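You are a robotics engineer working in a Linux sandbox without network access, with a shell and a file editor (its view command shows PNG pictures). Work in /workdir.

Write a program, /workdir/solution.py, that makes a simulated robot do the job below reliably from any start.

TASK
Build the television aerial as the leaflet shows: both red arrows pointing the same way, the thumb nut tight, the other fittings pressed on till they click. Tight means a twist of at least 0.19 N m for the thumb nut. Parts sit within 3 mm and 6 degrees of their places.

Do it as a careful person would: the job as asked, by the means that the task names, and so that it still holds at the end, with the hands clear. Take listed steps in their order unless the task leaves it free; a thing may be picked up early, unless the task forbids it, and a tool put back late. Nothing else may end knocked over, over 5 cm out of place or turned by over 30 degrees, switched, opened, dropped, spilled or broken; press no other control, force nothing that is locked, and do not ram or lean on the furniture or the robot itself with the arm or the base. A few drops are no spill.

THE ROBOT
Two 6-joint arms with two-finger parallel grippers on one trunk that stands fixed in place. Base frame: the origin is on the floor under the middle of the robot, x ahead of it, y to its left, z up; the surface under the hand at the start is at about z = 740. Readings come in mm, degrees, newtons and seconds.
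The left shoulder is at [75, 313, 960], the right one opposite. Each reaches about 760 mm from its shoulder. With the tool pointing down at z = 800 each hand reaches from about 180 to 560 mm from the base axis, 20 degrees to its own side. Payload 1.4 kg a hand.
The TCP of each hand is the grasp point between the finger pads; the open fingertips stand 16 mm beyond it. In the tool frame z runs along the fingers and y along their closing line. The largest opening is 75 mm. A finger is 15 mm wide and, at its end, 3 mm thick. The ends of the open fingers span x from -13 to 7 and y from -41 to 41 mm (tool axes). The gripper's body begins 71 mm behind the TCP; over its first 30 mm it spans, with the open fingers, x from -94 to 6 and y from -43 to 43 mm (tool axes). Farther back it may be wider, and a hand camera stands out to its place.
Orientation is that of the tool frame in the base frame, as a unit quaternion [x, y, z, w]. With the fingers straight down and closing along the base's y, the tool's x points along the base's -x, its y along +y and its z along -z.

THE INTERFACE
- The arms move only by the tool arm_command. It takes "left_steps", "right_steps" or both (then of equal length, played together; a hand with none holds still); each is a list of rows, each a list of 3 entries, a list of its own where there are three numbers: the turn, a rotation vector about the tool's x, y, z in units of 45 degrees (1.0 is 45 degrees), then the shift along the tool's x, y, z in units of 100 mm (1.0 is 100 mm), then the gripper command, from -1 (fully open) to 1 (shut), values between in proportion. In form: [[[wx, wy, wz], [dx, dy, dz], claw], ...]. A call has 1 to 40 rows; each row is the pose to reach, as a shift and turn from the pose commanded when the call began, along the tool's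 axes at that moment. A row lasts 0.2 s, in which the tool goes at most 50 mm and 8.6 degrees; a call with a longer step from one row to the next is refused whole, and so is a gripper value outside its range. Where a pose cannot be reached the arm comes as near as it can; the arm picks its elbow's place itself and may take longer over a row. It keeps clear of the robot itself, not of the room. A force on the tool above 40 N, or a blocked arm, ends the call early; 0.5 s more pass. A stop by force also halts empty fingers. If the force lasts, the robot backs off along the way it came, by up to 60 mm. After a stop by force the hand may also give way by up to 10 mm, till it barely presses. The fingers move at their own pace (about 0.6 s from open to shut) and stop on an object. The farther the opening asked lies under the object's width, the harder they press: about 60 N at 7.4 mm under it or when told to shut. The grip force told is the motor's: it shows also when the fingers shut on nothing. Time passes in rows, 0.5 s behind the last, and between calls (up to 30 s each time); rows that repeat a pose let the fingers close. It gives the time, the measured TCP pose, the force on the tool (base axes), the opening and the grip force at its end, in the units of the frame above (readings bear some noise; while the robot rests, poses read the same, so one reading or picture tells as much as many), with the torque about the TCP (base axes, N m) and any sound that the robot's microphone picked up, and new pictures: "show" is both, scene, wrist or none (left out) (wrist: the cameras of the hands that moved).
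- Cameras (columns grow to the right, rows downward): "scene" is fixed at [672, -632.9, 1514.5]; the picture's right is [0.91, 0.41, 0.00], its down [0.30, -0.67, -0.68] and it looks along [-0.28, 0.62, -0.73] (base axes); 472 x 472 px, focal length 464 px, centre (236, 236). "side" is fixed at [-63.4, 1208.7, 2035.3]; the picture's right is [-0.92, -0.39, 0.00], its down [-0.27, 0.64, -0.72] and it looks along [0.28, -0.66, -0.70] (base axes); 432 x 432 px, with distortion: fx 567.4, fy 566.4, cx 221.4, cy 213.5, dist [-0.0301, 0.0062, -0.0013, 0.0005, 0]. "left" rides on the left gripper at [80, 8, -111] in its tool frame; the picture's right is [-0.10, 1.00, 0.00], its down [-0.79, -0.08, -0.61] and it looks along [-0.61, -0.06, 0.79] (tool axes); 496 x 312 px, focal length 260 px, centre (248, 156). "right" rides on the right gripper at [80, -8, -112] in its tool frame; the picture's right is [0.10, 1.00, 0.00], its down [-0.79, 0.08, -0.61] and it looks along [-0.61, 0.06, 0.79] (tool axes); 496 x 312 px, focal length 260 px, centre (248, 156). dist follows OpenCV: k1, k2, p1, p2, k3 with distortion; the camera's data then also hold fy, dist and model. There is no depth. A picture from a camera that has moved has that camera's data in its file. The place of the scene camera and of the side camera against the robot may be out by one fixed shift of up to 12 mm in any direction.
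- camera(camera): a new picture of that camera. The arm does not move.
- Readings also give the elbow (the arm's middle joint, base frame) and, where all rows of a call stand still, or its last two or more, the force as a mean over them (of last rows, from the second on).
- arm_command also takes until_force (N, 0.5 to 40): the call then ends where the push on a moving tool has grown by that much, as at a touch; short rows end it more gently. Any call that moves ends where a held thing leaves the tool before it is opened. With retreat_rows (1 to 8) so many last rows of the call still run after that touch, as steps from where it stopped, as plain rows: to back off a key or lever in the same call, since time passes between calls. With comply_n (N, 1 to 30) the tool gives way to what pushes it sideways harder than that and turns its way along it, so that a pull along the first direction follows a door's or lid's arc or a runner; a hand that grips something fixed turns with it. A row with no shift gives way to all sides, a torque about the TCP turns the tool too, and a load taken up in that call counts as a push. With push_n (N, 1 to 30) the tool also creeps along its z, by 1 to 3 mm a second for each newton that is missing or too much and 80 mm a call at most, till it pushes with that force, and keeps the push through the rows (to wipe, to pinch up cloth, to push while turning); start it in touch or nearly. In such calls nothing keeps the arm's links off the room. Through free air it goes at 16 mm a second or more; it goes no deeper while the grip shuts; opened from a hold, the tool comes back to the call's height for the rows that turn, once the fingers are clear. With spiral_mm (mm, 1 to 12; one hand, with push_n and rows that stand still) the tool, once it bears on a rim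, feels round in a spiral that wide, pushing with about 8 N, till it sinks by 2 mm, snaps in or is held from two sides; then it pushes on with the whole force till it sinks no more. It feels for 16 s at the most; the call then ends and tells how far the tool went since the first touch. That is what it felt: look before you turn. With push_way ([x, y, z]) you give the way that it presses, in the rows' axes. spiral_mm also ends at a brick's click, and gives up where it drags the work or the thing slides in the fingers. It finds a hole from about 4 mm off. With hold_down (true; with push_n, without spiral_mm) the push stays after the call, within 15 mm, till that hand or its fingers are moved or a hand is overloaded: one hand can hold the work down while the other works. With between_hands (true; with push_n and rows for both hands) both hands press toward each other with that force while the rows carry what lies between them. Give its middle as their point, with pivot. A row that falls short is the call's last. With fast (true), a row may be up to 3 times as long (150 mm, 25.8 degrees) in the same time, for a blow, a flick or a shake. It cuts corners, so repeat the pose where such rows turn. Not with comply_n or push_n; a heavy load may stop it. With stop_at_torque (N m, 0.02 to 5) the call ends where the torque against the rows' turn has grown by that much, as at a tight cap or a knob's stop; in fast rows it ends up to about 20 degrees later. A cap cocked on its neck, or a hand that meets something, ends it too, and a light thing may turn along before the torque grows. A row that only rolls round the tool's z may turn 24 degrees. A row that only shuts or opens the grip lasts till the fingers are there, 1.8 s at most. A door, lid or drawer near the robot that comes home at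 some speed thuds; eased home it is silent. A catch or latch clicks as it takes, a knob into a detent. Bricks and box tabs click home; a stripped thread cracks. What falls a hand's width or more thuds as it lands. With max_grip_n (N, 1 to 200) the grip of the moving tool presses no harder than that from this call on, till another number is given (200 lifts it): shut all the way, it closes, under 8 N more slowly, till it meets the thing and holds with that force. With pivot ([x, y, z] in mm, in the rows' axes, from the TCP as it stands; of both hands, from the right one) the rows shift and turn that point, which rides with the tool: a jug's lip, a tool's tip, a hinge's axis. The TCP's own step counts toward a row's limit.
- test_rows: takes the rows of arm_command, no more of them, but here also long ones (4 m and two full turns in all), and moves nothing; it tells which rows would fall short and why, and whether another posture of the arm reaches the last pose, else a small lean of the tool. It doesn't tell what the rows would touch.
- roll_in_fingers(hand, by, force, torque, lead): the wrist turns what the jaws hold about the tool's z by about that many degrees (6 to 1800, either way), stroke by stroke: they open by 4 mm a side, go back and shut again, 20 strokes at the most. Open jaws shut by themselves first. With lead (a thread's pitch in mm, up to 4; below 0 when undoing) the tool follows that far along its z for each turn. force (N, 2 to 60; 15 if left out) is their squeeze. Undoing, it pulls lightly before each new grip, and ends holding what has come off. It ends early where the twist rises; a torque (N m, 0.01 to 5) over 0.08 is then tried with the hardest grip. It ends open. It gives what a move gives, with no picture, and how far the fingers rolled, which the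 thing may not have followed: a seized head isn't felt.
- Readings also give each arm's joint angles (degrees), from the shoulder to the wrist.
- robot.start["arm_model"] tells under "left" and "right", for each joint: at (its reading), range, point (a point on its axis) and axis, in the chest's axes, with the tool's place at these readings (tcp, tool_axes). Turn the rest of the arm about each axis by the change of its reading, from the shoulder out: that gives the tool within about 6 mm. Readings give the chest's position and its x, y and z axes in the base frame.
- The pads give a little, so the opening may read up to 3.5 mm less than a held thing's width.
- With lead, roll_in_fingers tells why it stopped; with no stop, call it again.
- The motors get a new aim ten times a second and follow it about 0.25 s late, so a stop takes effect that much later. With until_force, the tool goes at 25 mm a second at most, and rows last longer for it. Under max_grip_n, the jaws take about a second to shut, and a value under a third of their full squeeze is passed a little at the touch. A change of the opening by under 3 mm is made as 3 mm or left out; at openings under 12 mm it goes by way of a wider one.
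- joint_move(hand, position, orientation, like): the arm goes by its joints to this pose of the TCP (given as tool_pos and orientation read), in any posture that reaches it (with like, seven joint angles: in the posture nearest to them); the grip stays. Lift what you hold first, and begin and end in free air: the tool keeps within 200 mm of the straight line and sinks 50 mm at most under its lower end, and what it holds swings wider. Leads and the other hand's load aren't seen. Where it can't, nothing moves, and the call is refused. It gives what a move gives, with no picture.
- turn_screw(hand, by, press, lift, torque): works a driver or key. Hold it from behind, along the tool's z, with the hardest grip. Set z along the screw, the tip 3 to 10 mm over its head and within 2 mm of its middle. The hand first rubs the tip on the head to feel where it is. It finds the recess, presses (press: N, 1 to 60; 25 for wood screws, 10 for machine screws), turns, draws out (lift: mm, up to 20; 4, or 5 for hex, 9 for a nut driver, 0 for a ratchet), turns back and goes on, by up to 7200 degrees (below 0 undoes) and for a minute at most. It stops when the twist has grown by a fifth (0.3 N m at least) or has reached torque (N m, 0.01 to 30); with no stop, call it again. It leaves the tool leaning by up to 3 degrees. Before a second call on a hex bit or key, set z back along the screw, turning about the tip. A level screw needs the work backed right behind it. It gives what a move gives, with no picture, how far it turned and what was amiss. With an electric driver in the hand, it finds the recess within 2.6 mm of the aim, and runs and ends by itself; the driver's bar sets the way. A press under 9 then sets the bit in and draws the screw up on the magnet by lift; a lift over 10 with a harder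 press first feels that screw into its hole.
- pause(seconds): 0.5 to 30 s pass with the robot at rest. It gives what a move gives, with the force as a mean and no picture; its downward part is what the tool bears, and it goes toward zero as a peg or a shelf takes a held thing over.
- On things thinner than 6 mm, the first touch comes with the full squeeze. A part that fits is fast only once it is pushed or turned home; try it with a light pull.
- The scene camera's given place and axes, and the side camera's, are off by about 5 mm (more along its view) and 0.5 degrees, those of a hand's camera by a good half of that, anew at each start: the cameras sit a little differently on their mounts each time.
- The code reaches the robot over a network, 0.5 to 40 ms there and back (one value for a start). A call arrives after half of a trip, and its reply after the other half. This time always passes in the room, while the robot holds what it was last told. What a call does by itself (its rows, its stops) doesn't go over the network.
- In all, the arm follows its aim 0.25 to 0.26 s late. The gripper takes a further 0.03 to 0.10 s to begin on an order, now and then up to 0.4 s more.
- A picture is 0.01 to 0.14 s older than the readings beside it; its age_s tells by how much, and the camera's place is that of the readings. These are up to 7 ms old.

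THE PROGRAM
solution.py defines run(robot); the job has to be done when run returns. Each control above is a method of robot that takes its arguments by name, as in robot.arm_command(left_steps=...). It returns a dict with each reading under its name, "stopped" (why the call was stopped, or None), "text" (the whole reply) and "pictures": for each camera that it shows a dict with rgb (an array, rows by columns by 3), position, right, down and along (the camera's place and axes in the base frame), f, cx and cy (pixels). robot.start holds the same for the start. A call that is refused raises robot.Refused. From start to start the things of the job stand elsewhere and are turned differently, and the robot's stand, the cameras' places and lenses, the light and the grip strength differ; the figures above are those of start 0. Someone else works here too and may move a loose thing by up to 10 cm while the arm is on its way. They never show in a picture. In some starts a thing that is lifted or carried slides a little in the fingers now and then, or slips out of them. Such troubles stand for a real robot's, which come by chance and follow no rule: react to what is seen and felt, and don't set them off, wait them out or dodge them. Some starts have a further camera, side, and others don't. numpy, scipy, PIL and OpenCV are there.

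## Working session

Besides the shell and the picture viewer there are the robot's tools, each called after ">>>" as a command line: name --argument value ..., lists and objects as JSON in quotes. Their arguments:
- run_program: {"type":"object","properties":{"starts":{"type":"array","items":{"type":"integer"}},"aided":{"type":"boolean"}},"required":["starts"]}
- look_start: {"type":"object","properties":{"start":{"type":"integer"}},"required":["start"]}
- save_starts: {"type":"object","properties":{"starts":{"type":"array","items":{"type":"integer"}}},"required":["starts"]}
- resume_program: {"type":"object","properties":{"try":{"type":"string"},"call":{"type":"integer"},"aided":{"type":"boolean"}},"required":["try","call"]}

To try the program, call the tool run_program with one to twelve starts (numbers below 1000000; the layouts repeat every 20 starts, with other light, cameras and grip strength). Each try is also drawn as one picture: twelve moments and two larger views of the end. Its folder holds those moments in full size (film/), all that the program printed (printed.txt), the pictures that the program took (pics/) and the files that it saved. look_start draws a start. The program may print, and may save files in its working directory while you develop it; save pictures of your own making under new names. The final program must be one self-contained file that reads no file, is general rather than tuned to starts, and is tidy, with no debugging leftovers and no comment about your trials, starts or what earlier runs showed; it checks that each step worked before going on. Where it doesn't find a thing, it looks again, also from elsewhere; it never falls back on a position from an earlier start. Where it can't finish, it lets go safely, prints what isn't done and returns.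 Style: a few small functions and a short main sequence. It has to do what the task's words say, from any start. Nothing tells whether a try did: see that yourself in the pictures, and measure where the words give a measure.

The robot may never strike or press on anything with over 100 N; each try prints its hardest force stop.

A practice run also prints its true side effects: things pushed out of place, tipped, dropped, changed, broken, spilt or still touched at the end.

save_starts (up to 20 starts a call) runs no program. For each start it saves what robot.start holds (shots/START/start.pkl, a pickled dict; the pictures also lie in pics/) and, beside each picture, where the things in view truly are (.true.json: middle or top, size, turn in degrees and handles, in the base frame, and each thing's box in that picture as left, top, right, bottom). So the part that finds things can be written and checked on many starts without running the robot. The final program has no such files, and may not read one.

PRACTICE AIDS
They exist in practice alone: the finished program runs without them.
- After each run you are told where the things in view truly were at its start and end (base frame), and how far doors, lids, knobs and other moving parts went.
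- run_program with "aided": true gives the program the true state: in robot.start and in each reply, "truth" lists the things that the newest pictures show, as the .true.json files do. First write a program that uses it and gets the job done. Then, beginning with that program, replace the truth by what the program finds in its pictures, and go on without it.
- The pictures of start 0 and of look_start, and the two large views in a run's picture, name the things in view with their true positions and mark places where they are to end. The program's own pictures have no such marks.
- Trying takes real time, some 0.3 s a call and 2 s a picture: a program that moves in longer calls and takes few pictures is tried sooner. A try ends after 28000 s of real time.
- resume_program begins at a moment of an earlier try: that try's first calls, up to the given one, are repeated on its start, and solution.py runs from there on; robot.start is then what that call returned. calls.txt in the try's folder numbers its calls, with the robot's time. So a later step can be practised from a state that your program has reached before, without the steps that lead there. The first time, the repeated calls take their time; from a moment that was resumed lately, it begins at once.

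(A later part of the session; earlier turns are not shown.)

>>> run_program --starts '[123,124,128,129,130,138,139,120,121,122]' --aided true

```text
start 123: the program ran to its end; ended at 1232 s after 556 calls; force stops 0; side effects: none; picture: runs/067_start123/film.png
truly, at the start (base frame, mm): aerial foot middle [379.0, -1.0, 759.0], turned 125.0 degrees; aerial boom middle [214.0, -3.0, 749.0], turned -93.0 degrees; thick washer middle [220.0, -278.0, 750.0], turned 90.0 degrees; aerial mast middle [280.0, -248.0, 815.0], turned -90.0 degrees; gain knob middle [324.0, -226.0, 756.0], turned 103.0 degrees; thumb nut middle [220.0, -338.0, 755.0], turned 90.0 degrees; reflector grid middle [455.0, -328.0, 797.0], turned 0.0 degrees; loop dipole middle [375.0, -328.0, 760.0], turned 0.0 degrees; dipole lid middle [314.0, -319.0, 754.0], turned 106.0 degrees; director rod middle [297.0, 343.0, 760.0], turned -6.0 degrees; director rod middle [422.0, 330.0, 760.0], turned -6.0 degrees; director rod middle [257.0, 300.0, 755.0], turned 170.0 degrees; director rod middle [380.0, 334.0, 760.0], turned -6.0 degrees; director rod middle [213.0, 352.0, 760.0], turned -6.0 degrees; director rod middle [338.0, 338.0, 760.0], turned -6.0 degrees; director rod middle [464.0, 325.0, 760.0], turned -6.0 degrees
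truly, at the end (base frame, mm): aerial foot middle [362.0, -20.0, 759.0], turned 54.0 degrees; aerial boom middle [363.0, -17.0, 868.0], turned 54.0 degrees; thick washer middle [361.0, -20.0, 873.0], turned -140.0 degrees; aerial mast middle [362.0, -20.0, 815.0], turned 54.0 degrees; gain knob middle [338.0, -79.0, 776.0], turned 39.0 degrees; thumb nut middle [362.0, -20.0, 882.0], turned 100.0 degrees; reflector grid middle [256.0, -164.0, 919.0], turned -126.0 degrees; loop dipole middle [286.0, -123.0, 882.0], turned -127.0 degrees; dipole lid middle [286.0, -123.0, 897.0], turned -126.0 degrees; director rod middle [313.0, -86.0, 882.0], turned -126.0 degrees; director rod middle [334.0, -57.0, 882.0], turned -126.0 degrees; director rod middle [388.0, 17.0, 882.0], turned 54.0 degrees; director rod middle [409.0, 46.0, 882.0], turned -127.0 degrees; director rod middle [430.0, 74.0, 882.0], turned -126.0 degrees; director rod middle [450.0, 102.0, 882.0], turned -126.0 degrees; director rod middle [471.0, 130.0, 882.0], turned -126.0 degrees
Trying again: the reflector isn't where it was
rss 360 MB cpu 274 s wall 1648 s

start 124: the program ran to its end; ended at 1564 s after 671 calls; force stops 1, the hardest at 40 N; side effects: none; picture: runs/067_start124/film.png
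truly, at the start (base frame, mm): aerial foot middle [387.0, 46.0, 759.0], turned -133.0 degrees; aerial boom middle [222.0, 107.0, 749.0], turned -89.0 degrees; thick washer middle [220.0, -178.0, 750.0], turned 90.0 degrees; aerial mast middle [280.0, -148.0, 815.0], turned -90.0 degrees; gain knob middle [208.0, -355.0, 748.0], turned -52.0 degrees; thumb nut middle [220.0, -238.0, 755.0], turned 90.0 degrees; reflector grid middle [455.0, -228.0, 797.0], turned 0.0 degrees; loop dipole middle [375.0, -228.0, 760.0], turned 0.0 degrees; dipole lid middle [322.0, -190.0, 754.0], turned 177.0 degrees; director rod middle [306.0, 474.0, 755.0], turned 6.0 degrees; director rod middle [426.0, 413.0, 760.0], turned -2.0 degrees; director rod middle [262.0, 461.0, 755.0], turned 173.0 degrees; director rod middle [374.0, 401.0, 755.0], turned -6.0 degrees; director rod middle [216.0, 422.0, 760.0], turned -2.0 degrees; director rod middle [342.0, 417.0, 760.0], turned -2.0 degrees; director rod middle [499.0, 420.0, 747.0], turned 14.0 degrees
truly, at the end (base frame, mm): aerial foot middle [362.0, 84.0, 759.0], turned 63.0 degrees; aerial boom middle [364.0, 87.0, 868.0], turned 63.0 degrees; thick washer middle [363.0, 85.0, 873.0], turned 48.0 degrees; aerial mast middle [362.0, 84.0, 815.0], turned 63.0 degrees; gain knob middle [348.0, 22.0, 776.0], turned -32.0 degrees; thumb nut middle [362.0, 84.0, 882.0], turned 115.0 degrees; reflector grid middle [282.0, -74.0, 919.0], turned 63.0 degrees; loop dipole middle [304.0, -30.0, 882.0], turned 63.0 degrees; dipole lid middle [304.0, -30.0, 897.0], turned -117.0 degrees; director rod middle [325.0, 11.0, 882.0], turned 62.0 degrees; director rod middle [342.0, 43.0, 882.0], turned -117.0 degrees; director rod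 middle [383.0, 125.0, 882.0], turned 63.0 degrees; director rod middle [399.0, 157.0, 882.0], turned -117.0 degrees; director rod middle [415.0, 188.0, 882.0], turned 62.0 degrees; director rod middle [431.0, 219.0, 882.0], turned -117.0 degrees; director rod middle [447.0, 250.0, 882.0], turned -117.0 degrees
rss 289 MB cpu 354 s wall 1868 s

start 128: the program ran to its end; ended at 1132 s after 507 calls; force stops 0; side effects: none; picture: runs/067_start128/film.png
truly, at the start (base frame, mm): aerial foot middle [359.0, 86.0, 759.0], turned 57.0 degrees; aerial boom middle [209.0, 40.0, 749.0], turned 87.0 degrees; thick washer middle [276.0, -338.0, 750.0], turned 105.0 degrees; aerial mast middle [280.0, -198.0, 815.0], turned -90.0 degrees; gain knob middle [181.0, -364.0, 752.0], turned -156.0 degrees; thumb nut middle [220.0, -288.0, 755.0], turned 90.0 degrees; reflector grid middle [455.0, -278.0, 797.0], turned 0.0 degrees; loop dipole middle [375.0, -278.0, 760.0], turned 0.0 degrees; dipole lid middle [311.0, -267.0, 754.0], turned -135.0 degrees; director rod middle [273.0, 350.0, 760.0], turned 2.0 degrees; director rod middle [399.0, 355.0, 760.0], turned 2.0 degrees; director rod middle [231.0, 349.0, 760.0], turned 2.0 degrees; director rod middle [357.0, 353.0, 760.0], turned 2.0 degrees; director rod middle [189.0, 347.0, 760.0], turned 2.0 degrees; director rod middle [315.0, 352.0, 760.0], turned 2.0 degrees; director rod middle [469.0, 405.0, 751.0], turned 2.0 degrees
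truly, at the end (base frame, mm): aerial foot middle [316.0, 52.0, 759.0], turned 91.0 degrees; aerial boom middle [316.0, 55.0, 868.0], turned 91.0 degrees; thick washer middle [316.0, 51.0, 873.0], turned -165.0 degrees; aerial mast middle [316.0, 52.0, 815.0], turned 92.0 degrees; gain knob middle [333.0, -10.0, 776.0], turned 48.0 degrees; thumb nut middle [316.0, 52.0, 882.0], turned 131.0 degrees; reflector grid middle [321.0, -126.0, 919.0], turned -88.0 degrees; loop dipole middle [319.0, -76.0, 882.0], turned 92.0 degrees; dipole lid middle [319.0, -76.0, 897.0], turned -89.0 degrees; director rod middle [318.0, -30.0, 882.0], turned 91.0 degrees; director rod middle [318.0, 6.0, 882.0], turned -89.0 degrees; director rod middle [315.0, 98.0, 882.0], turned -89.0 degrees; director rod middle [315.0, 133.0, 882.0], turned -89.0 degrees; director rod middle [314.0, 168.0, 882.0], turned 91.0 degrees; director rod middle [313.0, 203.0, 882.0], turned 91.0 degrees; director rod middle [312.0, 238.0, 882.0], turned 91.0 degrees
rss 294 MB cpu 257 s wall 1540 s

start 129: the program ran to its end; ended at 2663 s after 828 calls; force stops 0; side effects: none; picture: runs/067_start129/film.png
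truly, at the start (base frame, mm): aerial foot middle [390.0, 62.0, 759.0], turned 48.0 degrees; aerial boom middle [223.0, 26.0, 749.0], turned -94.0 degrees; thick washer middle [315.0, -284.0, 750.0], turned 101.0 degrees; aerial mast middle [288.0, -243.0, 815.0], turned -89.0 degrees; gain knob middle [197.0, -447.0, 748.0], turned 7.0 degrees; thumb nut middle [255.0, -306.0, 755.0], turned 127.0 degrees; reflector grid middle [464.0, -321.0, 797.0], turned 1.0 degrees; loop dipole middle [384.0, -322.0, 760.0], turned 1.0 degrees; dipole lid middle [306.0, -386.0, 754.0], turned 107.0 degrees; director rod middle [297.0, 341.0, 760.0], turned -3.0 degrees; director rod middle [491.0, 325.0, 752.0], turned -4.0 degrees; director rod middle [255.0, 343.0, 760.0], turned -3.0 degrees; director rod middle [381.0, 336.0, 760.0], turned -3.0 degrees; director rod middle [206.0, 383.0, 755.0], turned 44.0 degrees; director rod middle [425.0, 353.0, 755.0], turned 169.0 degrees; director rod middle [464.0, 332.0, 760.0], turned -3.0 degrees
truly, at the end (base frame, mm): aerial foot middle [354.0, -19.0, 759.0], turned 55.0 degrees; aerial boom middle [356.0, -17.0, 868.0], turned 55.0 degrees; thick washer middle [354.0, -19.0, 873.0], turned -101.0 degrees; aerial mast middle [354.0, -19.0, 815.0], turned -125.0 degrees; gain knob middle [331.0, -78.0, 776.0], turned -60.0 degrees; thumb nut middle [354.0, -19.0, 882.0], turned 43.0 degrees; reflector grid middle [251.0, -165.0, 919.0], turned 55.0 degrees; loop dipole middle [280.0, -124.0, 882.0], turned -125.0 degrees; dipole lid middle [280.0, -124.0, 897.0], turned -125.0 degrees; director rod middle [307.0, -86.0, 882.0], turned -124.0 degrees; director rod middle [328.0, -57.0, 882.0], turned -125.0 degrees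; director rod middle [381.0, 18.0, 882.0], turned -125.0 degrees; director rod middle [409.0, 61.0, 877.0], turned -125.0 degrees; director rod middle [425.0, 353.0, 755.0], turned 169.0 degrees; director rod middle [464.0, 332.0, 760.0], turned -3.0 degrees; rod board middle [339.0, 339.0, 746.0], turned -93.0 degrees
Trying again: the nut has slipped
Trying again: the green isn't where it was
Trying again: the green was not found
Trying again: the green was not found
Trying again: the green was not found
Trying again: the green was not found
Trying again: the green was not found
Trouble('the green could not be put in place')
rss 317 MB cpu 668 s wall 2396 s

start 130: the program ran to its end; ended at 767 s after 194 calls; force stops 0; side effects: none; picture: runs/067_start130/film.png
truly, at the start (base frame, mm): aerial foot middle [360.0, -71.0, 759.0], turned 80.0 degrees; aerial boom middle [216.0, 18.0, 749.0], turned -82.0 degrees; thick washer middle [307.0, -312.0, 750.0], turned 25.0 degrees; aerial mast middle [280.0, -248.0, 815.0], turned -90.0 degrees; gain knob middle [219.0, -321.0, 756.0], turned -83.0 degrees; thumb nut middle [221.0, -268.0, 755.0], turned 36.0 degrees; reflector grid middle [455.0, -328.0, 797.0], turned 0.0 degrees; loop dipole middle [375.0, -328.0, 760.0], turned 0.0 degrees; dipole lid middle [316.0, -369.0, 754.0], turned -67.0 degrees; director rod middle [285.0, 332.0, 760.0], turned -2.0 degrees; director rod middle [411.0, 326.0, 760.0], turned -2.0 degrees; director rod middle [243.0, 333.0, 760.0], turned -2.0 degrees; director rod middle [369.0, 328.0, 760.0], turned -2.0 degrees; director rod middle [201.0, 335.0, 760.0], turned -2.0 degrees; director rod middle [327.0, 330.0, 760.0], turned -2.0 degrees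; director rod middle [491.0, 377.0, 748.0], turned -20.0 degrees
truly, at the end (base frame, mm): aerial foot middle [354.0, 32.0, 759.0], turned 64.0 degrees; aerial boom middle [240.0, 12.0, 749.0], turned -89.0 degrees; thick washer middle [307.0, -312.0, 750.0], turned 25.0 degrees; aerial mast middle [354.0, 32.0, 815.0], turned -115.0 degrees; gain knob middle [340.0, -31.0, 776.0], turned -79.0 degrees; thumb nut middle [221.0, -268.0, 755.0], turned 36.0 degrees; reflector grid middle [455.0, -328.0, 797.0], turned 0.0 degrees; loop dipole middle [375.0, -328.0, 760.0], turned 0.0 degrees; dipole lid middle [316.0, -369.0, 754.0], turned -67.0 degrees; director rod middle [285.0, 332.0, 760.0], turned -2.0 degrees; director rod middle [411.0, 326.0, 760.0], turned -2.0 degrees; director rod middle [243.0, 333.0, 760.0], turned -2.0 degrees; director rod middle [369.0, 328.0, 760.0], turned -2.0 degrees; director rod middle [201.0, 335.0, 760.0], turned -2.0 degrees; director rod middle [327.0, 330.0, 760.0], turned -2.0 degrees; director rod middle [491.0, 377.0, 748.0], turned -20.0 degrees
Trying again: the boom has slipped
Trying again: no way was found to move the boom
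Trying again: no way was found to move the boom
Trying again: no way was found to move the boom
Trying again: no way was found to move the boom
Trying again: no way was found to move the boom
Trying again: no way was found to move the boom
Trying again: no way was found to move the boom
Trying again: no way was found to move the boom
Trying again: no way was found to move the boom
Trying again: no way was found to move the boom
Trying again: no way was found to move the boom
Trying again: no way was found to move the boom
Trying again: no way was found to move the boom
Trying again: no way was found to move the boom
Trying again: no way was found to move the boom
Trying again: no way was found to move the boom
Trying again: no way was found to move the boom
Trying again: no way was found to move the boom
Trouble('the boom could not be put in place')
rss 309 MB cpu 384 s wall 1258 s

start 138: the program ran to its end; ended at 1173 s after 551 calls; force stops 0; side effects: none; picture: runs/067_start138/film.png
truly, at the start (base frame, mm): aerial foot middle [380.0, -18.0, 759.0], turned -36.0 degrees; aerial boom middle [213.0, 18.0, 749.0], turned -94.0 degrees; thick washer middle [235.0, -388.0, 750.0], turned 91.0 degrees; aerial mast middle [285.0, -250.0, 815.0], turned -92.0 degrees; gain knob middle [423.0, -256.0, 756.0], turned -92.0 degrees; thumb nut middle [222.0, -337.0, 755.0], turned 88.0 degrees; reflector grid middle [457.0, -335.0, 797.0], turned -2.0 degrees; loop dipole middle [377.0, -333.0, 760.0], turned -2.0 degrees; dipole lid middle [316.0, -368.0, 754.0], turned 140.0 degrees; director rod middle [276.0, 349.0, 760.0], turned -3.0 degrees; director rod middle [402.0, 342.0, 760.0], turned -3.0 degrees; director rod middle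 [234.0, 352.0, 760.0], turned -3.0 degrees; director rod middle [360.0, 344.0, 760.0], turned -3.0 degrees; director rod middle [192.0, 354.0, 760.0], turned -3.0 degrees; director rod middle [318.0, 347.0, 760.0], turned -3.0 degrees; director rod middle [443.0, 339.0, 760.0], turned -3.0 degrees
truly, at the end (base frame, mm): aerial foot middle [359.0, -11.0, 759.0], turned 65.0 degrees; aerial boom middle [360.0, -8.0, 868.0], turned 65.0 degrees; thick washer middle [359.0, -11.0, 873.0], turned -160.0 degrees; aerial mast middle [359.0, -11.0, 815.0], turned 65.0 degrees; gain knob middle [346.0, -74.0, 776.0], turned -13.0 degrees; thumb nut middle [359.0, -11.0, 882.0], turned -17.0 degrees; reflector grid middle [284.0, -173.0, 919.0], turned 65.0 degrees; loop dipole middle [305.0, -127.0, 882.0], turned 66.0 degrees; dipole lid middle [305.0, -127.0, 897.0], turned -114.0 degrees; director rod middle [324.0, -85.0, 882.0], turned -115.0 degrees; director rod middle [339.0, -53.0, 882.0], turned -115.0 degrees; director rod middle [378.0, 31.0, 882.0], turned -115.0 degrees; director rod middle [393.0, 62.0, 882.0], turned -115.0 degrees; director rod middle [408.0, 94.0, 882.0], turned 65.0 degrees; director rod middle [422.0, 126.0, 882.0], turned -115.0 degrees; director rod middle [437.0, 158.0, 882.0], turned -115.0 degrees
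rss 344 MB cpu 224 s wall 1536 s

start 139: the program ran to its end; ended at 1539 s after 661 calls; force stops 0; side effects: none; picture: runs/067_start139/film.png
truly, at the start (base frame, mm): aerial foot middle [377.0, 52.0, 759.0], turned 4.0 degrees; aerial boom middle [203.0, -40.0, 749.0], turned -85.0 degrees; thick washer middle [229.0, -344.0, 750.0], turned -172.0 degrees; aerial mast middle [280.0, -298.0, 815.0], turned -90.0 degrees; gain knob middle [186.0, -268.0, 753.0], turned 148.0 degrees; thumb nut middle [274.0, -373.0, 755.0], turned 77.0 degrees; reflector grid middle [455.0, -378.0, 797.0], turned 0.0 degrees; loop dipole middle [375.0, -378.0, 760.0], turned 0.0 degrees; dipole lid middle [323.0, -377.0, 754.0], turned -178.0 degrees; director rod middle [294.0, 281.0, 760.0], turned -5.0 degrees; director rod middle [419.0, 269.0, 760.0], turned -5.0 degrees; director rod middle [252.0, 285.0, 760.0], turned -5.0 degrees; director rod middle [377.0, 273.0, 760.0], turned -5.0 degrees; director rod middle [195.0, 316.0, 755.0], turned 179.0 degrees; director rod middle [337.0, 253.0, 755.0], turned 167.0 degrees; director rod middle [461.0, 265.0, 760.0], turned -5.0 degrees
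truly, at the end (base frame, mm): aerial foot middle [363.0, -76.0, 759.0], turned 52.0 degrees; aerial boom middle [365.0, -74.0, 868.0], turned 53.0 degrees; thick washer middle [363.0, -76.0, 873.0], turned 5.0 degrees; aerial mast middle [363.0, -76.0, 815.0], turned 52.0 degrees; gain knob middle [336.0, -134.0, 776.0], turned -40.0 degrees; thumb nut middle [363.0, -76.0, 882.0], turned 129.0 degrees; reflector grid middle [255.0, -217.0, 919.0], turned 52.0 degrees; loop dipole middle [285.0, -178.0, 882.0], turned 52.0 degrees; dipole lid middle [285.0, -178.0, 897.0], turned -128.0 degrees; director rod middle [313.0, -141.0, 882.0], turned 52.0 degrees; director rod middle [335.0, -113.0, 882.0], turned -127.0 degrees; director rod middle [391.0, -39.0, 882.0], turned 53.0 degrees; director rod middle [412.0, -12.0, 882.0], turned 53.0 degrees; director rod middle [433.0, 16.0, 882.0], turned 54.0 degrees; director rod middle [455.0, 44.0, 882.0], turned 52.0 degrees; director rod middle [476.0, 72.0, 882.0], turned -127.0 degrees
Trying again: the mast isn't where it was
Trying again: the boom isn't where it was
rss 296 MB cpu 355 s wall 1916 s

start 120: the program ran to its end; ended at 1299 s after 600 calls; force stops 0; side effects: none; picture: runs/067_start120/film.png
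truly, at the start (base frame, mm): aerial foot middle [468.0, -45.0, 759.0], turned -29.0 degrees; aerial boom middle [320.0, 57.0, 749.0], turned -90.0 degrees; thick washer middle [374.0, -211.0, 750.0], turned -1.0 degrees; aerial mast middle [418.0, -199.0, 815.0], turned -92.0 degrees; gain knob middle [351.0, -394.0, 753.0], turned -172.0 degrees; thumb nut middle [415.0, -264.0, 755.0], turned -33.0 degrees; reflector grid middle [589.0, -286.0, 797.0], turned -2.0 degrees; loop dipole middle [509.0, -283.0, 760.0], turned -2.0 degrees; dipole lid middle [389.0, -318.0, 754.0], turned 106.0 degrees; director rod middle [396.0, 374.0, 760.0], turned 2.0 degrees; director rod middle [522.0, 379.0, 760.0], turned 2.0 degrees; director rod middle [354.0, 372.0, 760.0], turned 2.0 degrees; director rod middle [477.0, 336.0, 755.0], turned 4.0 degrees; director rod middle [312.0, 370.0, 760.0], turned 2.0 degrees; director rod middle [438.0, 376.0, 760.0], turned 2.0 degrees; director rod middle [595.0, 420.0, 751.0], turned 4.0 degrees
truly, at the end (base frame, mm): aerial foot middle [441.0, 32.0, 759.0], turned 65.0 degrees; aerial boom middle [443.0, 34.0, 868.0], turned 65.0 degrees; thick washer middle [442.0, 32.0, 873.0], turned 19.0 degrees; aerial mast middle [441.0, 32.0, 815.0], turned 65.0 degrees; gain knob middle [428.0, -30.0, 776.0], turned -117.0 degrees; thumb nut middle [441.0, 32.0, 882.0], turned -5.0 degrees; reflector grid middle [366.0, -130.0, 919.0], turned 65.0 degrees; loop dipole middle [387.0, -84.0, 882.0], turned -115.0 degrees; dipole lid middle [387.0, -84.0, 897.0], turned -115.0 degrees; director rod middle [407.0, -43.0, 882.0], turned -115.0 degrees; director rod middle [422.0, -10.0, 882.0], turned 65.0 degrees; director rod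 middle [461.0, 73.0, 882.0], turned -115.0 degrees; director rod middle [476.0, 105.0, 882.0], turned 65.0 degrees; director rod middle [490.0, 137.0, 882.0], turned -115.0 degrees; director rod middle [505.0, 168.0, 882.0], turned -115.0 degrees; director rod middle [520.0, 200.0, 882.0], turned 65.0 degrees
rss 345 MB cpu 261 s wall 1622 s

start 121: the program ran to its end; ended at 1427 s after 644 calls; force stops 0; side effects: none; picture: runs/067_start121/film.png
truly, at the start (base frame, mm): aerial foot middle [505.0, 102.0, 759.0], turned 85.0 degrees; aerial boom middle [358.0, 112.0, 749.0], turned -82.0 degrees; thick washer middle [379.0, -173.0, 750.0], turned 90.0 degrees; aerial mast middle [439.0, -143.0, 815.0], turned -90.0 degrees; gain knob middle [369.0, -130.0, 756.0], turned -44.0 degrees; thumb nut middle [379.0, -233.0, 755.0], turned 90.0 degrees; reflector grid middle [614.0, -224.0, 797.0], turned 0.0 degrees; loop dipole middle [534.0, -223.0, 760.0], turned 0.0 degrees; dipole lid middle [449.0, -263.0, 754.0], turned 0.0 degrees; director rod middle [449.0, 437.0, 755.0], turned 180.0 degrees; director rod middle [573.0, 455.0, 760.0], turned 0.0 degrees; director rod middle [405.0, 456.0, 760.0], turned 0.0 degrees; director rod middle [531.0, 456.0, 760.0], turned 0.0 degrees; director rod middle [363.0, 456.0, 760.0], turned 0.0 degrees; director rod middle [489.0, 456.0, 760.0], turned 0.0 degrees; director rod middle [653.0, 455.0, 748.0], turned -50.0 degrees
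truly, at the end (base frame, mm): aerial foot middle [494.0, 21.0, 759.0], turned 78.0 degrees; aerial boom middle [494.0, 24.0, 868.0], turned 78.0 degrees; thick washer middle [494.0, 21.0, 873.0], turned 19.0 degrees; aerial mast middle [494.0, 21.0, 815.0], turned -102.0 degrees; gain knob middle [496.0, -43.0, 776.0], turned 170.0 degrees; thumb nut middle [494.0, 21.0, 882.0], turned 98.0 degrees; reflector grid middle [458.0, -154.0, 919.0], turned 78.0 degrees; loop dipole middle [468.0, -105.0, 882.0], turned -101.0 degrees; dipole lid middle [468.0, -105.0, 897.0], turned 79.0 degrees; director rod middle [477.0, -60.0, 882.0], turned 77.0 degrees; director rod middle [484.0, -24.0, 882.0], turned -102.0 degrees; director rod middle [503.0, 66.0, 882.0], turned -101.0 degrees; director rod middle [510.0, 100.0, 882.0], turned -102.0 degrees; director rod middle [517.0, 134.0, 882.0], turned -101.0 degrees; director rod middle [524.0, 169.0, 882.0], turned -101.0 degrees; director rod middle [531.0, 203.0, 882.0], turned 79.0 degrees
Trying again: the white isn't where it was
Trying again: the white isn't where it was
rss 226 MB cpu 274 s wall 1698 s

start 122: the program ran to its end; ended at 1212 s after 571 calls; force stops 0; side effects: none; picture: runs/067_start122/film.png
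truly, at the start (base frame, mm): aerial foot middle [509.0, 52.0, 759.0], turned -76.0 degrees; aerial boom middle [321.0, 117.0, 749.0], turned -91.0 degrees; thick washer middle [336.0, -275.0, 750.0], turned 162.0 degrees; aerial mast middle [385.0, -140.0, 815.0], turned -91.0 degrees; gain knob middle [423.0, -345.0, 748.0], turned -151.0 degrees; thumb nut middle [369.0, -201.0, 755.0], turned -33.0 degrees; reflector grid middle [559.0, -222.0, 797.0], turned -1.0 degrees; loop dipole middle [479.0, -221.0, 760.0], turned -1.0 degrees; dipole lid middle [393.0, -260.0, 754.0], turned -1.0 degrees; director rod middle [401.0, 425.0, 760.0], turned 2.0 degrees; director rod middle [527.0, 428.0, 760.0], turned 2.0 degrees; director rod middle [359.0, 423.0, 760.0], turned 2.0 degrees; director rod middle [480.0, 442.0, 755.0], turned 24.0 degrees; director rod middle [317.0, 422.0, 760.0], turned 2.0 degrees; director rod middle [443.0, 426.0, 760.0], turned 2.0 degrees; director rod middle [574.0, 381.0, 755.0], turned 166.0 degrees
truly, at the end (base frame, mm): aerial foot middle [446.0, 67.0, 759.0], turned 67.0 degrees; aerial boom middle [447.0, 69.0, 867.0], turned 63.0 degrees; thick washer middle [446.0, 67.0, 872.0], turned 177.0 degrees; aerial mast middle [446.0, 67.0, 815.0], turned 66.0 degrees; gain knob middle [435.0, 4.0, 776.0], turned -127.0 degrees; thumb nut middle [446.0, 67.0, 882.0], turned -40.0 degrees; reflector grid middle [364.0, -92.0, 919.0], turned 63.0 degrees; loop dipole middle [387.0, -47.0, 882.0], turned -118.0 degrees; dipole lid middle [387.0, -47.0, 897.0], turned 63.0 degrees; director rod middle [408.0, -6.0, 882.0], turned -117.0 degrees; director rod middle [425.0, 26.0, 882.0], turned -117.0 degrees; director rod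 middle [467.0, 107.0, 882.0], turned -117.0 degrees; director rod middle [483.0, 139.0, 882.0], turned -117.0 degrees; director rod middle [499.0, 170.0, 882.0], turned -117.0 degrees; director rod middle [515.0, 201.0, 882.0], turned -117.0 degrees; director rod middle [531.0, 232.0, 882.0], turned 63.0 degrees
rss 267 MB cpu 243 s wall 1569 s
```

```bash
cd /workdir; cut -c1-210 runs/067_start130/log.txt | sed -n 17,75p
```

```text
 105.4 SAVED mast call 39
 105.4 place [358.3  -73.72  80.72] [360.  40.  66.] cpu40
 145.5   see #21 foot0.85 mast0.76
 147.2   see #22 foot0.87 mast0.77
 162.7   see #23 foot0.86 mast0.75
 162.7 slid left [358.3  -73.72  80.72] [360.  40.  66.] slant10 foot(352 30 760 y65 t0) T(354 32 759 y64 t0 z740)
 162.7 SAVED foot call 51
 170.3 examine True knob(219 -324 756 y0 t0) T(219 -321 756 y-84 t0 z748) #24 q0.77 lead2.16 odds1.3 n1
 170.3 plan knob right final 23.2 [39.2, 39.2] [-23.  17. 146.  25.  -6.  36.] [ 33.  38. 102.  40. -10.  88.] cpu0.4
 173.7   see #25 knob0.79
 175.1   see #26 knob0.80
 178.8   hold 22.6 [-0.3 -0.3 -0.2] [ 0.27 -0.46  0.86 -0.19 -0.11  0.  ]
 181.5   load #27 knob0.89 [ 0.11 -0.08  0.3   0.34  0.44  0.05] 22.6
 186.9   load #28 foot0.75 knob0.76 [ 0.04 -0.04  0.42  0.7   0.59  0.07] 22.6 (array([ 1.7, -0.5, -0.5]),)
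 188.5   load #29 foot0.81 knob0.73 [-0.02 -0.05  0.54  0.64  0.65  0.08] 22.6 (array([ 1.9,  0.2, -1.2]),)
 190.1   above [ 0.17 -0.15  0.17 -0.07  0.23  0.15] [ 0.05 -0.23  0.42 -0.46  0.05  0.21]
 199.5    ! right None ['heard: snap'] False [-1.4 -0.1 14.4] 22.6
 200.8   pressed True [ 0.84 -0.86 -0.68 -0.18  0.29  0.  ]
 200.8   entered [ 0.84 -0.86 -0.68 -0.18  0.29  0.  ] [-2.4 -1.   1.3]
 203.4   confirm True #30 foot0.75 knob0.89 [ 0.14 -0.19  0.62  0.05  0.35 -0.  ]
 203.4 SITS knob(339 -33 778 y64 t1) T(340 -31 776 y-79 t0 z768) [ 0.14 -0.19  0.62  0.05  0.35 -0.  ]
 203.4 SAVED knob call 72
 205.9 examine True boom(214 15 749 y-82 t0) T(216 18 749 y-82 t0 z740) #31 q0.64 lead3.11 odds0.0 n1
 205.9 plan boom right ('stage', array([224.,  18., 740.]), np.float64(1.0)) 5.6 [21.6, 21.6] [59. 53. 80. 54. -9. 50.] [58. 55. 77. 56. -9. 49.] cpu2.4
 214.1   see #32 foot0.71 boom0.82
 215.5   see #33 foot0.73 boom0.81
 219.2   hold 4.9 [1.  0.8 2.6] [-0.    0.27 -3.8   0.11  0.   -0.  ]
 226.4 examine True boom(223 16 749 y-81 t0) T(225 19 749 y-81 t0 z740) #34 q0.64 lead4.34 odds0.0 n1
 226.4 plan boom left final 22 [38, 38] [-60.  29. 123.  20.  11.  21.] [ -45.   23.  100.   56.  -13. -108.] cpu2.3
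 241.4   see #35 foot0.68 boom0.66
 243.0   see #36 foot0.56 boom0.64
 246.8   hold 21.8 [-0.3  0.2  1.4] [-0.04 -1.3  -0.84 -6.84  0.37 -0.01]
 249.4   load #37 foot0.64 boom0.74 [ 0.22  0.46  0.68  3.12 -0.47 -0.59] 21.5
 254.4    ! left stopped in row 8 (left hand): the held thing left the tool; the commanded pose is now the measured one ['heard: thud'] False [-0.3  0.  -1.3] 0.0
 255.8 TROUBLE the boom has slipped boom(221 19 981 y-81 t4) T(240 12 749 y-89 t136 z735)
 272.4 examine True boom(246 -2 768 y92 t156) T(240 12 749 y-89 t136 z735) #40 q0.73 lead5.48 odds0.0 n2
 272.4 TROUBLE no way was found to move the boom boom(246 -2 768 y92 t156) T(240 12 749 y-89 t136 z735)
 296.9 examine True boom(248 35 778 y92 t134) T(240 12 749 y-89 t136 z735) #43 q0.54 lead1.04 odds0.0 n3
 306.4 examine True red(283 330 760 y-2 t0) T(285 332 760 y-2 t0 z748) #44 q0.64 lead1.73 odds0.7 n1
 322.0 examine True yellow(241 331 760 y-2 t0) T(243 333 760 y-2 t0 z748) #47 q0.58 lead2.70 odds2.3 n3
 322.0 TROUBLE no way was found to move the boom boom(248 35 777 y92 t134) T(240 12 749 y-89 t136 z735)
 344.4 examine True boom(244 25 768 y-89 t156) T(240 12 749 y-89 t136 z735) #50 q0.63 lead1.13 odds0.0 n3
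 350.5 examine True red(282 330 760 y-1 t0) T(285 332 760 y-2 t0 z748) #51 q0.61 lead2.39 odds1.2 n1
 350.5 TROUBLE no way was found to move the boom boom(244 25 768 y-89 t156) T(240 12 749 y-89 t136 z735)
 375.1 examine True boom(239 -2 760 y-88 t168) T(240 12 749 y-89 t136 z735) #54 q0.56 lead1.03 odds0.0 n3
 375.1 TROUBLE no way was found to move the boom boom(239 -2 760 y-88 t168) T(240 12 749 y-89 t136 z735)
 401.9 examine True boom(240 6 749 y-88 t180) T(240 12 749 y-89 t136 z735) #57 q0.55 lead1.00 odds0.0 n3
 401.9 TROUBLE no way was found to move the boom boom(240 6 749 y-88 t180) T(240 12 749 y-89 t136 z735)
 426.7 examine True boom(248 22 763 y91 t141) T(240 12 749 y-89 t136 z735) #60 q0.62 lead1.00 odds0.0 n3
 434.4 examine True red(282 330 760 y-2 t0) T(285 332 760 y-2 t0 z748) #61 q0.79 lead1.56 odds0.3 n1
 434.4 TROUBLE no way was found to move the boom boom(248 22 763 y91 t141) T(240 12 749 y-89 t136 z735)
 457.5 examine True boom(240 6 749 y-88 t179) T(240 12 749 y-89 t136 z735) #64 q0.62 lead1.01 odds0.0 n3
 457.5 TROUBLE no way was found to move the boom boom(240 6 749 y-88 t179) T(240 12 749 y-89 t136 z735)
 481.8 examine True boom(240 3 755 y-88 t137) T(240 12 749 y-89 t136 z735) #67 q0.66 lead1.14 odds0.0 n3
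 481.8 TROUBLE no way was found to move the boom boom(240 3 755 y-88 t137) T(240 12 749 y-89 t136 z735)
 507.2 examine True boom(241 8 749 y92 t180) T(240 12 749 y-89 t136 z735) #70 q0.56 lead1.00 odds0.0 n3
 507.2 TROUBLE no way was found to move the boom boom(241 8 749 y92 t180) T(240 12 749 y-89 t136 z735)
 532.5 examine True boom(247 19 763 y-89 t144) T(240 12 749 y-89 t136 z735) #73 q0.62 lead1.00 odds0.0 n3
 532.5 TROUBLE no way was found to move the boom boom(247 19 763 y-89 t144) T(240 12 749 y-89 t136 z735)
```

```bash
cd /workdir; awk '/SAVED yellow/{f=1} f' runs/067_start129/log.txt | cut -c1-210 | head -60
```

```text
1072.5 SAVED yellow call 447
1078.5 examine True green(381 337 760 y176 t0) T(381 336 760 y-3 t0 z748) #136 q0.63 lead1.85 odds0.9 n1
1078.5 plan green left final 14 [30, 30] [  8.  30. 119.  29. -10. -78.] [-36.  39.  72.  60.   0.  -1.] cpu0.1
1081.8   see #137 gree0.74
1083.2   see #138 gree0.66
1086.8   hold 13.1 [-0.9  0.6 -0.6] [ 0.    0.4  -0.18 -0.06 -0.    0.  ]
1089.3   load #139 gree0.58 [-0.08  0.56 -0.21  3.97  0.03  0.01] 13.1
1095.8   load #140 foot0.86 mast0.80 boom0.73 gree0.45 [-0.25 -1.81 -2.09  3.4   0.45 -0.37] 13.1 (array([ 3.6, -2.5, -2.6]),)
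1097.7   load #141 foot0.87 mast0.78 boom0.73 gree0.55 [-0.3  -2.07 -2.7   3.81  0.61 -0.35] 13.1 (array([ 3.9, -2.1, -2.6]),)
1099.3   above [ 0.29  0.18 -1.65  0.09 -0.06  0.05] [-0.01 -0.1  -0.21  0.22  0.06  0.02]
1113.5   pressed False [-0.24  0.04  3.92  0.83 -0.66  0.01]
1113.5   rim [-0.24  0.04  3.92  0.83 -0.66  0.01] [-1.6  1.   0.4] T(398 49 889 y-125 t2 z875)
1125.7   wiped [ 0.65 -1.54  3.74 -0.37 -0.09 -0.09] [ 3.3 -2.   2.7]
1137.1   pressed False [ 1.45 -1.42  3.8  -0.05  0.83 -0.74]
1137.1   rim [ 1.45 -1.42  3.8  -0.05  0.83 -0.74] [ 0.2 -1.   1.7] T(399 49 889 y-126 t2 z874)
1139.6   load #142 foot0.86 mast0.76 boom0.72 gree0.53 [-0.34 -2.29 -2.97  3.84  0.64 -0.32] 13.1 (array([ 4.3, -2.6, -3.3]),)
1143.0   above [ 0.08  0.2   1.76 -0.11 -0.06  0.36] [ 0.02  0.21  0.07 -0.18  0.16  0.36]
1153.5   wiped [-0.65 -1.32  3.45 -0.78  0.21 -0.44] [ 1.7 -0.2  2.9]
1165.0   pressed False [-0.16 -1.09  3.53 -0.84 -0.41 -1.3 ]
1165.0   rim [-0.16 -1.09  3.53 -0.84 -0.41 -1.3 ] [-0.4  0.2  0.7] T(398 48 889 y-126 t3 z873)
1178.1   wiped [-1.13 -1.18  3.01 -0.41 -0.25 -0.34] [-2.6  2.2  0.9]
1189.6   pressed False [-1.54 -1.    3.6   1.34 -1.07  0.19]
1189.6   rim [-1.54 -1.    3.6   1.34 -1.07  0.19] [-0.8  1.  -0.6] T(398 47 889 y-125 t2 z876)
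1192.0   load #143 foot0.82 mast0.84 boom0.72 gree0.48 [-0.35 -2.21 -3.06  4.02  0.58 -0.32] 13.1 (array([ 4.4, -2.7, -3.2]),)
1193.8   above [ 0.07 -0.52 -0.19 -0.23 -0.18  0.09] [ 0.08  0.12 -0.25  0.36  0.22  0.11]
1202.5   wiped [ 0.95 -1.81  3.39 -0.73 -0.04  0.4 ] [-1.6  0.3  1.4]
1213.9   pressed False [ 2.32 -1.46  3.31 -0.44  0.24  0.98]
1213.9   entered [ 2.32 -1.46  3.31 -0.44  0.24  0.98] [-0.4  0.1  0.7]
1223.6   confirm True #146 boom0.73 gree0.48 [ 0.64  1.2   6.51 -3.46  0.26  0.34]
1227.1 TROUBLE the green isn't where it was green(400 48 888 y55 t3) T(409 61 877 y-125 t90 z870)
1265.2 examine False green:none T(409 61 877 y-125 t90 z870) #152 None
1496.4 examine False green:none T(409 61 877 y-125 t90 z870) #180 None
1496.4 TROUBLE the green was not found green:none T(409 61 877 y-125 t90 z870)
1521.1 examine False green:none T(409 61 877 y-125 t90 z870) #183 None
1779.7 examine False green:none T(409 61 877 y-125 t90 z870) #213 None
1779.7 TROUBLE the green was not found green:none T(409 61 877 y-125 t90 z870)
1812.7 examine False green:none T(409 61 877 y-125 t90 z870) #218 None
1995.5 examine False green:none T(409 61 877 y-125 t90 z870) #241 None
2041.2 TROUBLE the green was not found green:none T(409 61 877 y-125 t90 z870)
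2163.1 examine False green:none T(409 61 877 y-125 t90 z870) #259 None
2183.2 examine False green:none T(409 61 877 y-125 t90 z870) #262 None
2199.0 examine False green:none T(409 61 877 y-125 t90 z870) #265 None
2334.2 TROUBLE the green was not found green:none T(409 61 877 y-125 t90 z870)
2359.2 examine False green:none T(409 61 877 y-125 t90 z870) #284 None
2387.8 examine False green:none T(409 61 877 y-125 t90 z870) #288 None
2400.9 examine False green:none T(409 61 877 y-125 t90 z870) #291 None
2475.2 examine False green:none T(409 61 877 y-125 t90 z870) #299 None
2512.7 examine False green:none T(409 61 877 y-125 t90 z870) #304 None
2565.0 examine False green:none T(409 61 877 y-125 t90 z870) #311 None
2663.2 Traceback (most recent call last):
  File "solution.py", line 2670, in run
    for n,f in steps[names.index(tag)+1 if tag else 0:names.index(LAST)+1]: f(); save(w,n)
  File "solution.py", line 2668, in <lambda>
    steps=[('survey',lambda:survey(w))]+[(n,lambda n=n:persist(w,K[n],move)) for n in ORDER]; steps.insert(2,('foot',lambda:persist(w,K['foot'],bring_foot)))
  File "solution.py", line 2462, in persist
    raise Trouble('the %s could not be put in place' % part.name)
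<run_path>.Trouble: the green could not be put in place
```

```bash
cd /workdir; grep -H "tamped" runs/0[4-6]*_start*/log.txt | awk '{print $1,$2,$4,$(NF-5),$(NF-4),$(NF-3)}' | cut -c6-90 | tail -30; echo; for r in runs/06[07]_start*; do awk -v r=$r '/plan /{p=$3} /pressed False/{n[p]++} END{for(k in n) if(k!="boom"&&k!="washer"&&k!="nut") printf "%s %s %d; ", substr(r,6),k,n[k]}' $r/log.txt; done; echo; grep -B6 -A3 "stopped" runs/067_start124/log.txt | cut -c1-220; grep -B3 -A1 TROUBLE runs/067_start139/log.txt runs/067_start121/log.txt runs/067_start123/log.txt -h | cut -c1-200
```

```text
045_start36/log.txt: 741.9 True T(396 -85 897
045_start39/log.txt: 865.1 True T(267 -72 897
046_start40/log.txt: 219.7 True T(437 -44 776
046_start41/log.txt: 213.4 True T(496 -39 776
046_start47/log.txt: 255.5 True T(457 -35 776
046_start47/log.txt:1394.5 tamped [ T(403 135 883
046_start54/log.txt: 115.7 True T(493 110 815
046_start54/log.txt: 212.2 True T(471 -37 776
047_start49/log.txt: 258.6 True T(332 -76 776
047_start49/log.txt:4694.4 tamped [ T(468 129 882
047_start50/log.txt: 349.6 True T(328 -64 776
047_start53/log.txt:7696.8 tamped [-0.13 T(429 -62 879
047_start53/log.txt:7961.7 tamped [ T(467 25 883
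047_start53/log.txt:8954.7 tamped [ T(467 25 883
047_start53/log.txt:9125.0 tamped [-0.03 T(467 25 882
047_start55/log.txt:6093.3 tamped [ T(537 -166 883
047_start62/log.txt: 319.6 True T(423 -40 776
060_start110/log.txt: 216.1 True T(332 -65 776
060_start111/log.txt: 239.2 True T(467 -34 776
060_start112/log.txt: 203.2 True T(392 -50 776
060_start113/log.txt: 131.4 True T(510 -7 815
060_start113/log.txt: 264.3 True T(456 -68 776
060_start113/log.txt: 793.1 True T(456 -137 897
060_start116/log.txt: 198.6 True T(428 -40 776
060_start116/log.txt: 732.1 True T(389 -95 897
060_start117/log.txt: 240.7 True T(427 -19 776
067_start120/log.txt: 214.0 True T(428 -30 776
067_start121/log.txt: 807.3 True T(468 -105 897
067_start128/log.txt: 267.8 True T(333 -10 776
067_start129/log.txt: 243.5 True T(331 -78 776

060_start110 knob 1; 060_start110 green 1; 060_start111 yellow 1; 060_start111 knob 1; 060_start112 knob 1; 060_start113 purple 1; 060_start113 lid 1; 060_start113 white 2; 060_start113 yellow 3; 060_start113 knob 1; 060_start113 mast 1; 060_start113 blue 4; 060_start113 green 3; 060_start115 blue 1; 060_start116 lid 1; 060_start116 knob 1; 060_start116 blue 1; 060_start117 orange 3; 060_start117 red 1; 060_start117 knob 1; 060_start117 blue 1; 067_start120 purple 2; 067_start120 red 1; 067_start120 knob 1; 067_start120 blue 1; 067_start120 green 1; 067_start121 purple 1; 067_start121 lid 1; 067_start121 green 1; 067_start122 blue 1; 067_start123 purple 1; 067_start123 red 1; 067_start123 yellow 1; 067_start124 red 1; 067_start128 knob 1; 067_start129 red 1; 067_start129 knob 1; 067_start129 green 5; 067_start138 red 1; 067_start138 green 1; 067_start139 red 1; 067_start139 blue 1; 
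 352.6 SITS washer(366 81 872 y64 t1) T(363 85 873 y48 t0 z870) [-0.04 -0.45  0.22 -0.05 -0.03 -0.  ]
 352.6 SAVED washer call 137
 356.9 examine True nut(226 -243 755 y0 t0) T(220 -238 755 y90 t0 z748) #52 q0.82 lead1.45 odds0.0 n1
 356.9 plan nut right final 26.3 [42.3, 42.3] [ 14.   4. 159.  13. -19. -75.] [52. 46. 61. 57. 10. 32.] cpu0.2
 362.2   see #53 foot0.81 nut0.81
 363.6   see #54 foot0.79 nut0.76
 367.1    ! right stopped in row 1 (right hand): the force on the tool passed its limit at 40 N (the readings are from after the stop); the commanded pose is now the measured one [] False [ 0.4  0.2 -0.1] 26.5
 367.1   hold 26.5 [ 0.4  0.2 -0.1] [ 0.   -0.26 -0.56  0.06 -0.    0.  ]
 369.8   load #55 foot0.76 nut0.83 [ 0.46  0.07  0.87 -0.88 -3.54  0.02] 26.5
 375.4   load #56 foot0.89 mast0.87 boom0.67 nut0.90 [ 0.61  0.06  0.92 -0.84 -4.25 -0.01] 26.5 (array([ 0.6, -0.5,  0.1]),)
 755.6   see #99 red0.65
 759.3   hold 13.2 [ 0.8 -0.1 -0.1] [ 0.   -1.25  1.8  -0.01 -0.   -0.  ]
 761.8   load #100 red0.68 [ 0.13  0.11  0.46 -3.35 -0.57 -0.29] 13.2
 768.8 TROUBLE the mast isn't where it was red(316 -138 911 y-125 t1) T(314 -140 914 y-126 t3 z898)
 783.7 examine True foot(362 -73 759 y54 t1) T(362 -73 759 y53 t0 z740) #102 q0.86 lead9.00 odds0.0 n1
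 783.7 plan red left final 14 [None, 21] [ 30.  -6. 105.  71.   1.   5.] [-62.  45.  64.  51. -10. -25.] cpu0.1
 796.0   load #103 foot0.63 mast0.58 boom0.71 red0.64 [ 0.2   0.91  0.05 -2.52 -0.6  -0.28] 13.1 (array([ 4.7, -3.2, -1. ]),)
 798.0 TROUBLE the boom isn't where it was red(314 -139 893 y-125 t1) T(310 -139 893 y-125 t2 z877)
 812.8 examine False foot:none T(362 -73 759 y53 t0 z740) #105 None
--
1281.0 SAVED purple call 588
1297.2 examine True white(651 457 747 y-62 t89) T(653 455 748 y-50 t90 z736) #158 q0.50 lead1.02 odds0.5 n3
1297.2 plan white left ('stage', array([413., 389., 755.]), np.float64(0.0)) 20 [36, 36] [  9.  67.  60.  16. -22. -22.] [  1.  37. 112.  30. -42. -88.] cpu0.8
1303.0 TROUBLE the white isn't where it was white(652 457 747 y-62 t89) T(653 455 748 y-50 t90 z736)
1318.5 examine True white(652 457 747 y116 t90) T(653 455 748 y-50 t90 z736) #162 q0.51 lead2.53 odds2.1 n3
1318.5 plan white left ('stage', array([509., 292., 742.]), np.float64(1.0)) 20 [36, 36] [ 10.  66.  62.  15. -21. -22.] [ 15.  66.  65.  59.  32. -72.] cpu1.0
1325.1 TROUBLE the white isn't where it was white(652 457 747 y116 t90) T(653 455 748 y-50 t90 z736)
1341.2 examine True white(652 457 747 y121 t91) T(653 455 748 y-50 t90 z736) #166 q0.58 lead2.87 odds1.7 n3
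--
 633.9 examine True reflector(441 -331 796 y-2 t1) T(455 -328 797 y0 t0 z748) #78 q0.71 lead6.66 odds0.0 n1
 633.9 plan reflector right final 15 [31, 31] [ -4.  26. 106.  29.   0.  -2.] [ 30. -12. 119.  56.  -9. -23.] cpu0.1
 639.0   see #79 refl0.27
 640.4 TROUBLE the reflector isn't where it was reflector(442 -330 796 y-1 t1) T(455 -328 797 y0 t0 z748)
 647.6 examine True reflector(455 -330 797 y0 t0) T(455 -328 797 y0 t0 z748) #81 q0.71 lead9.00 odds0.0 n1
```

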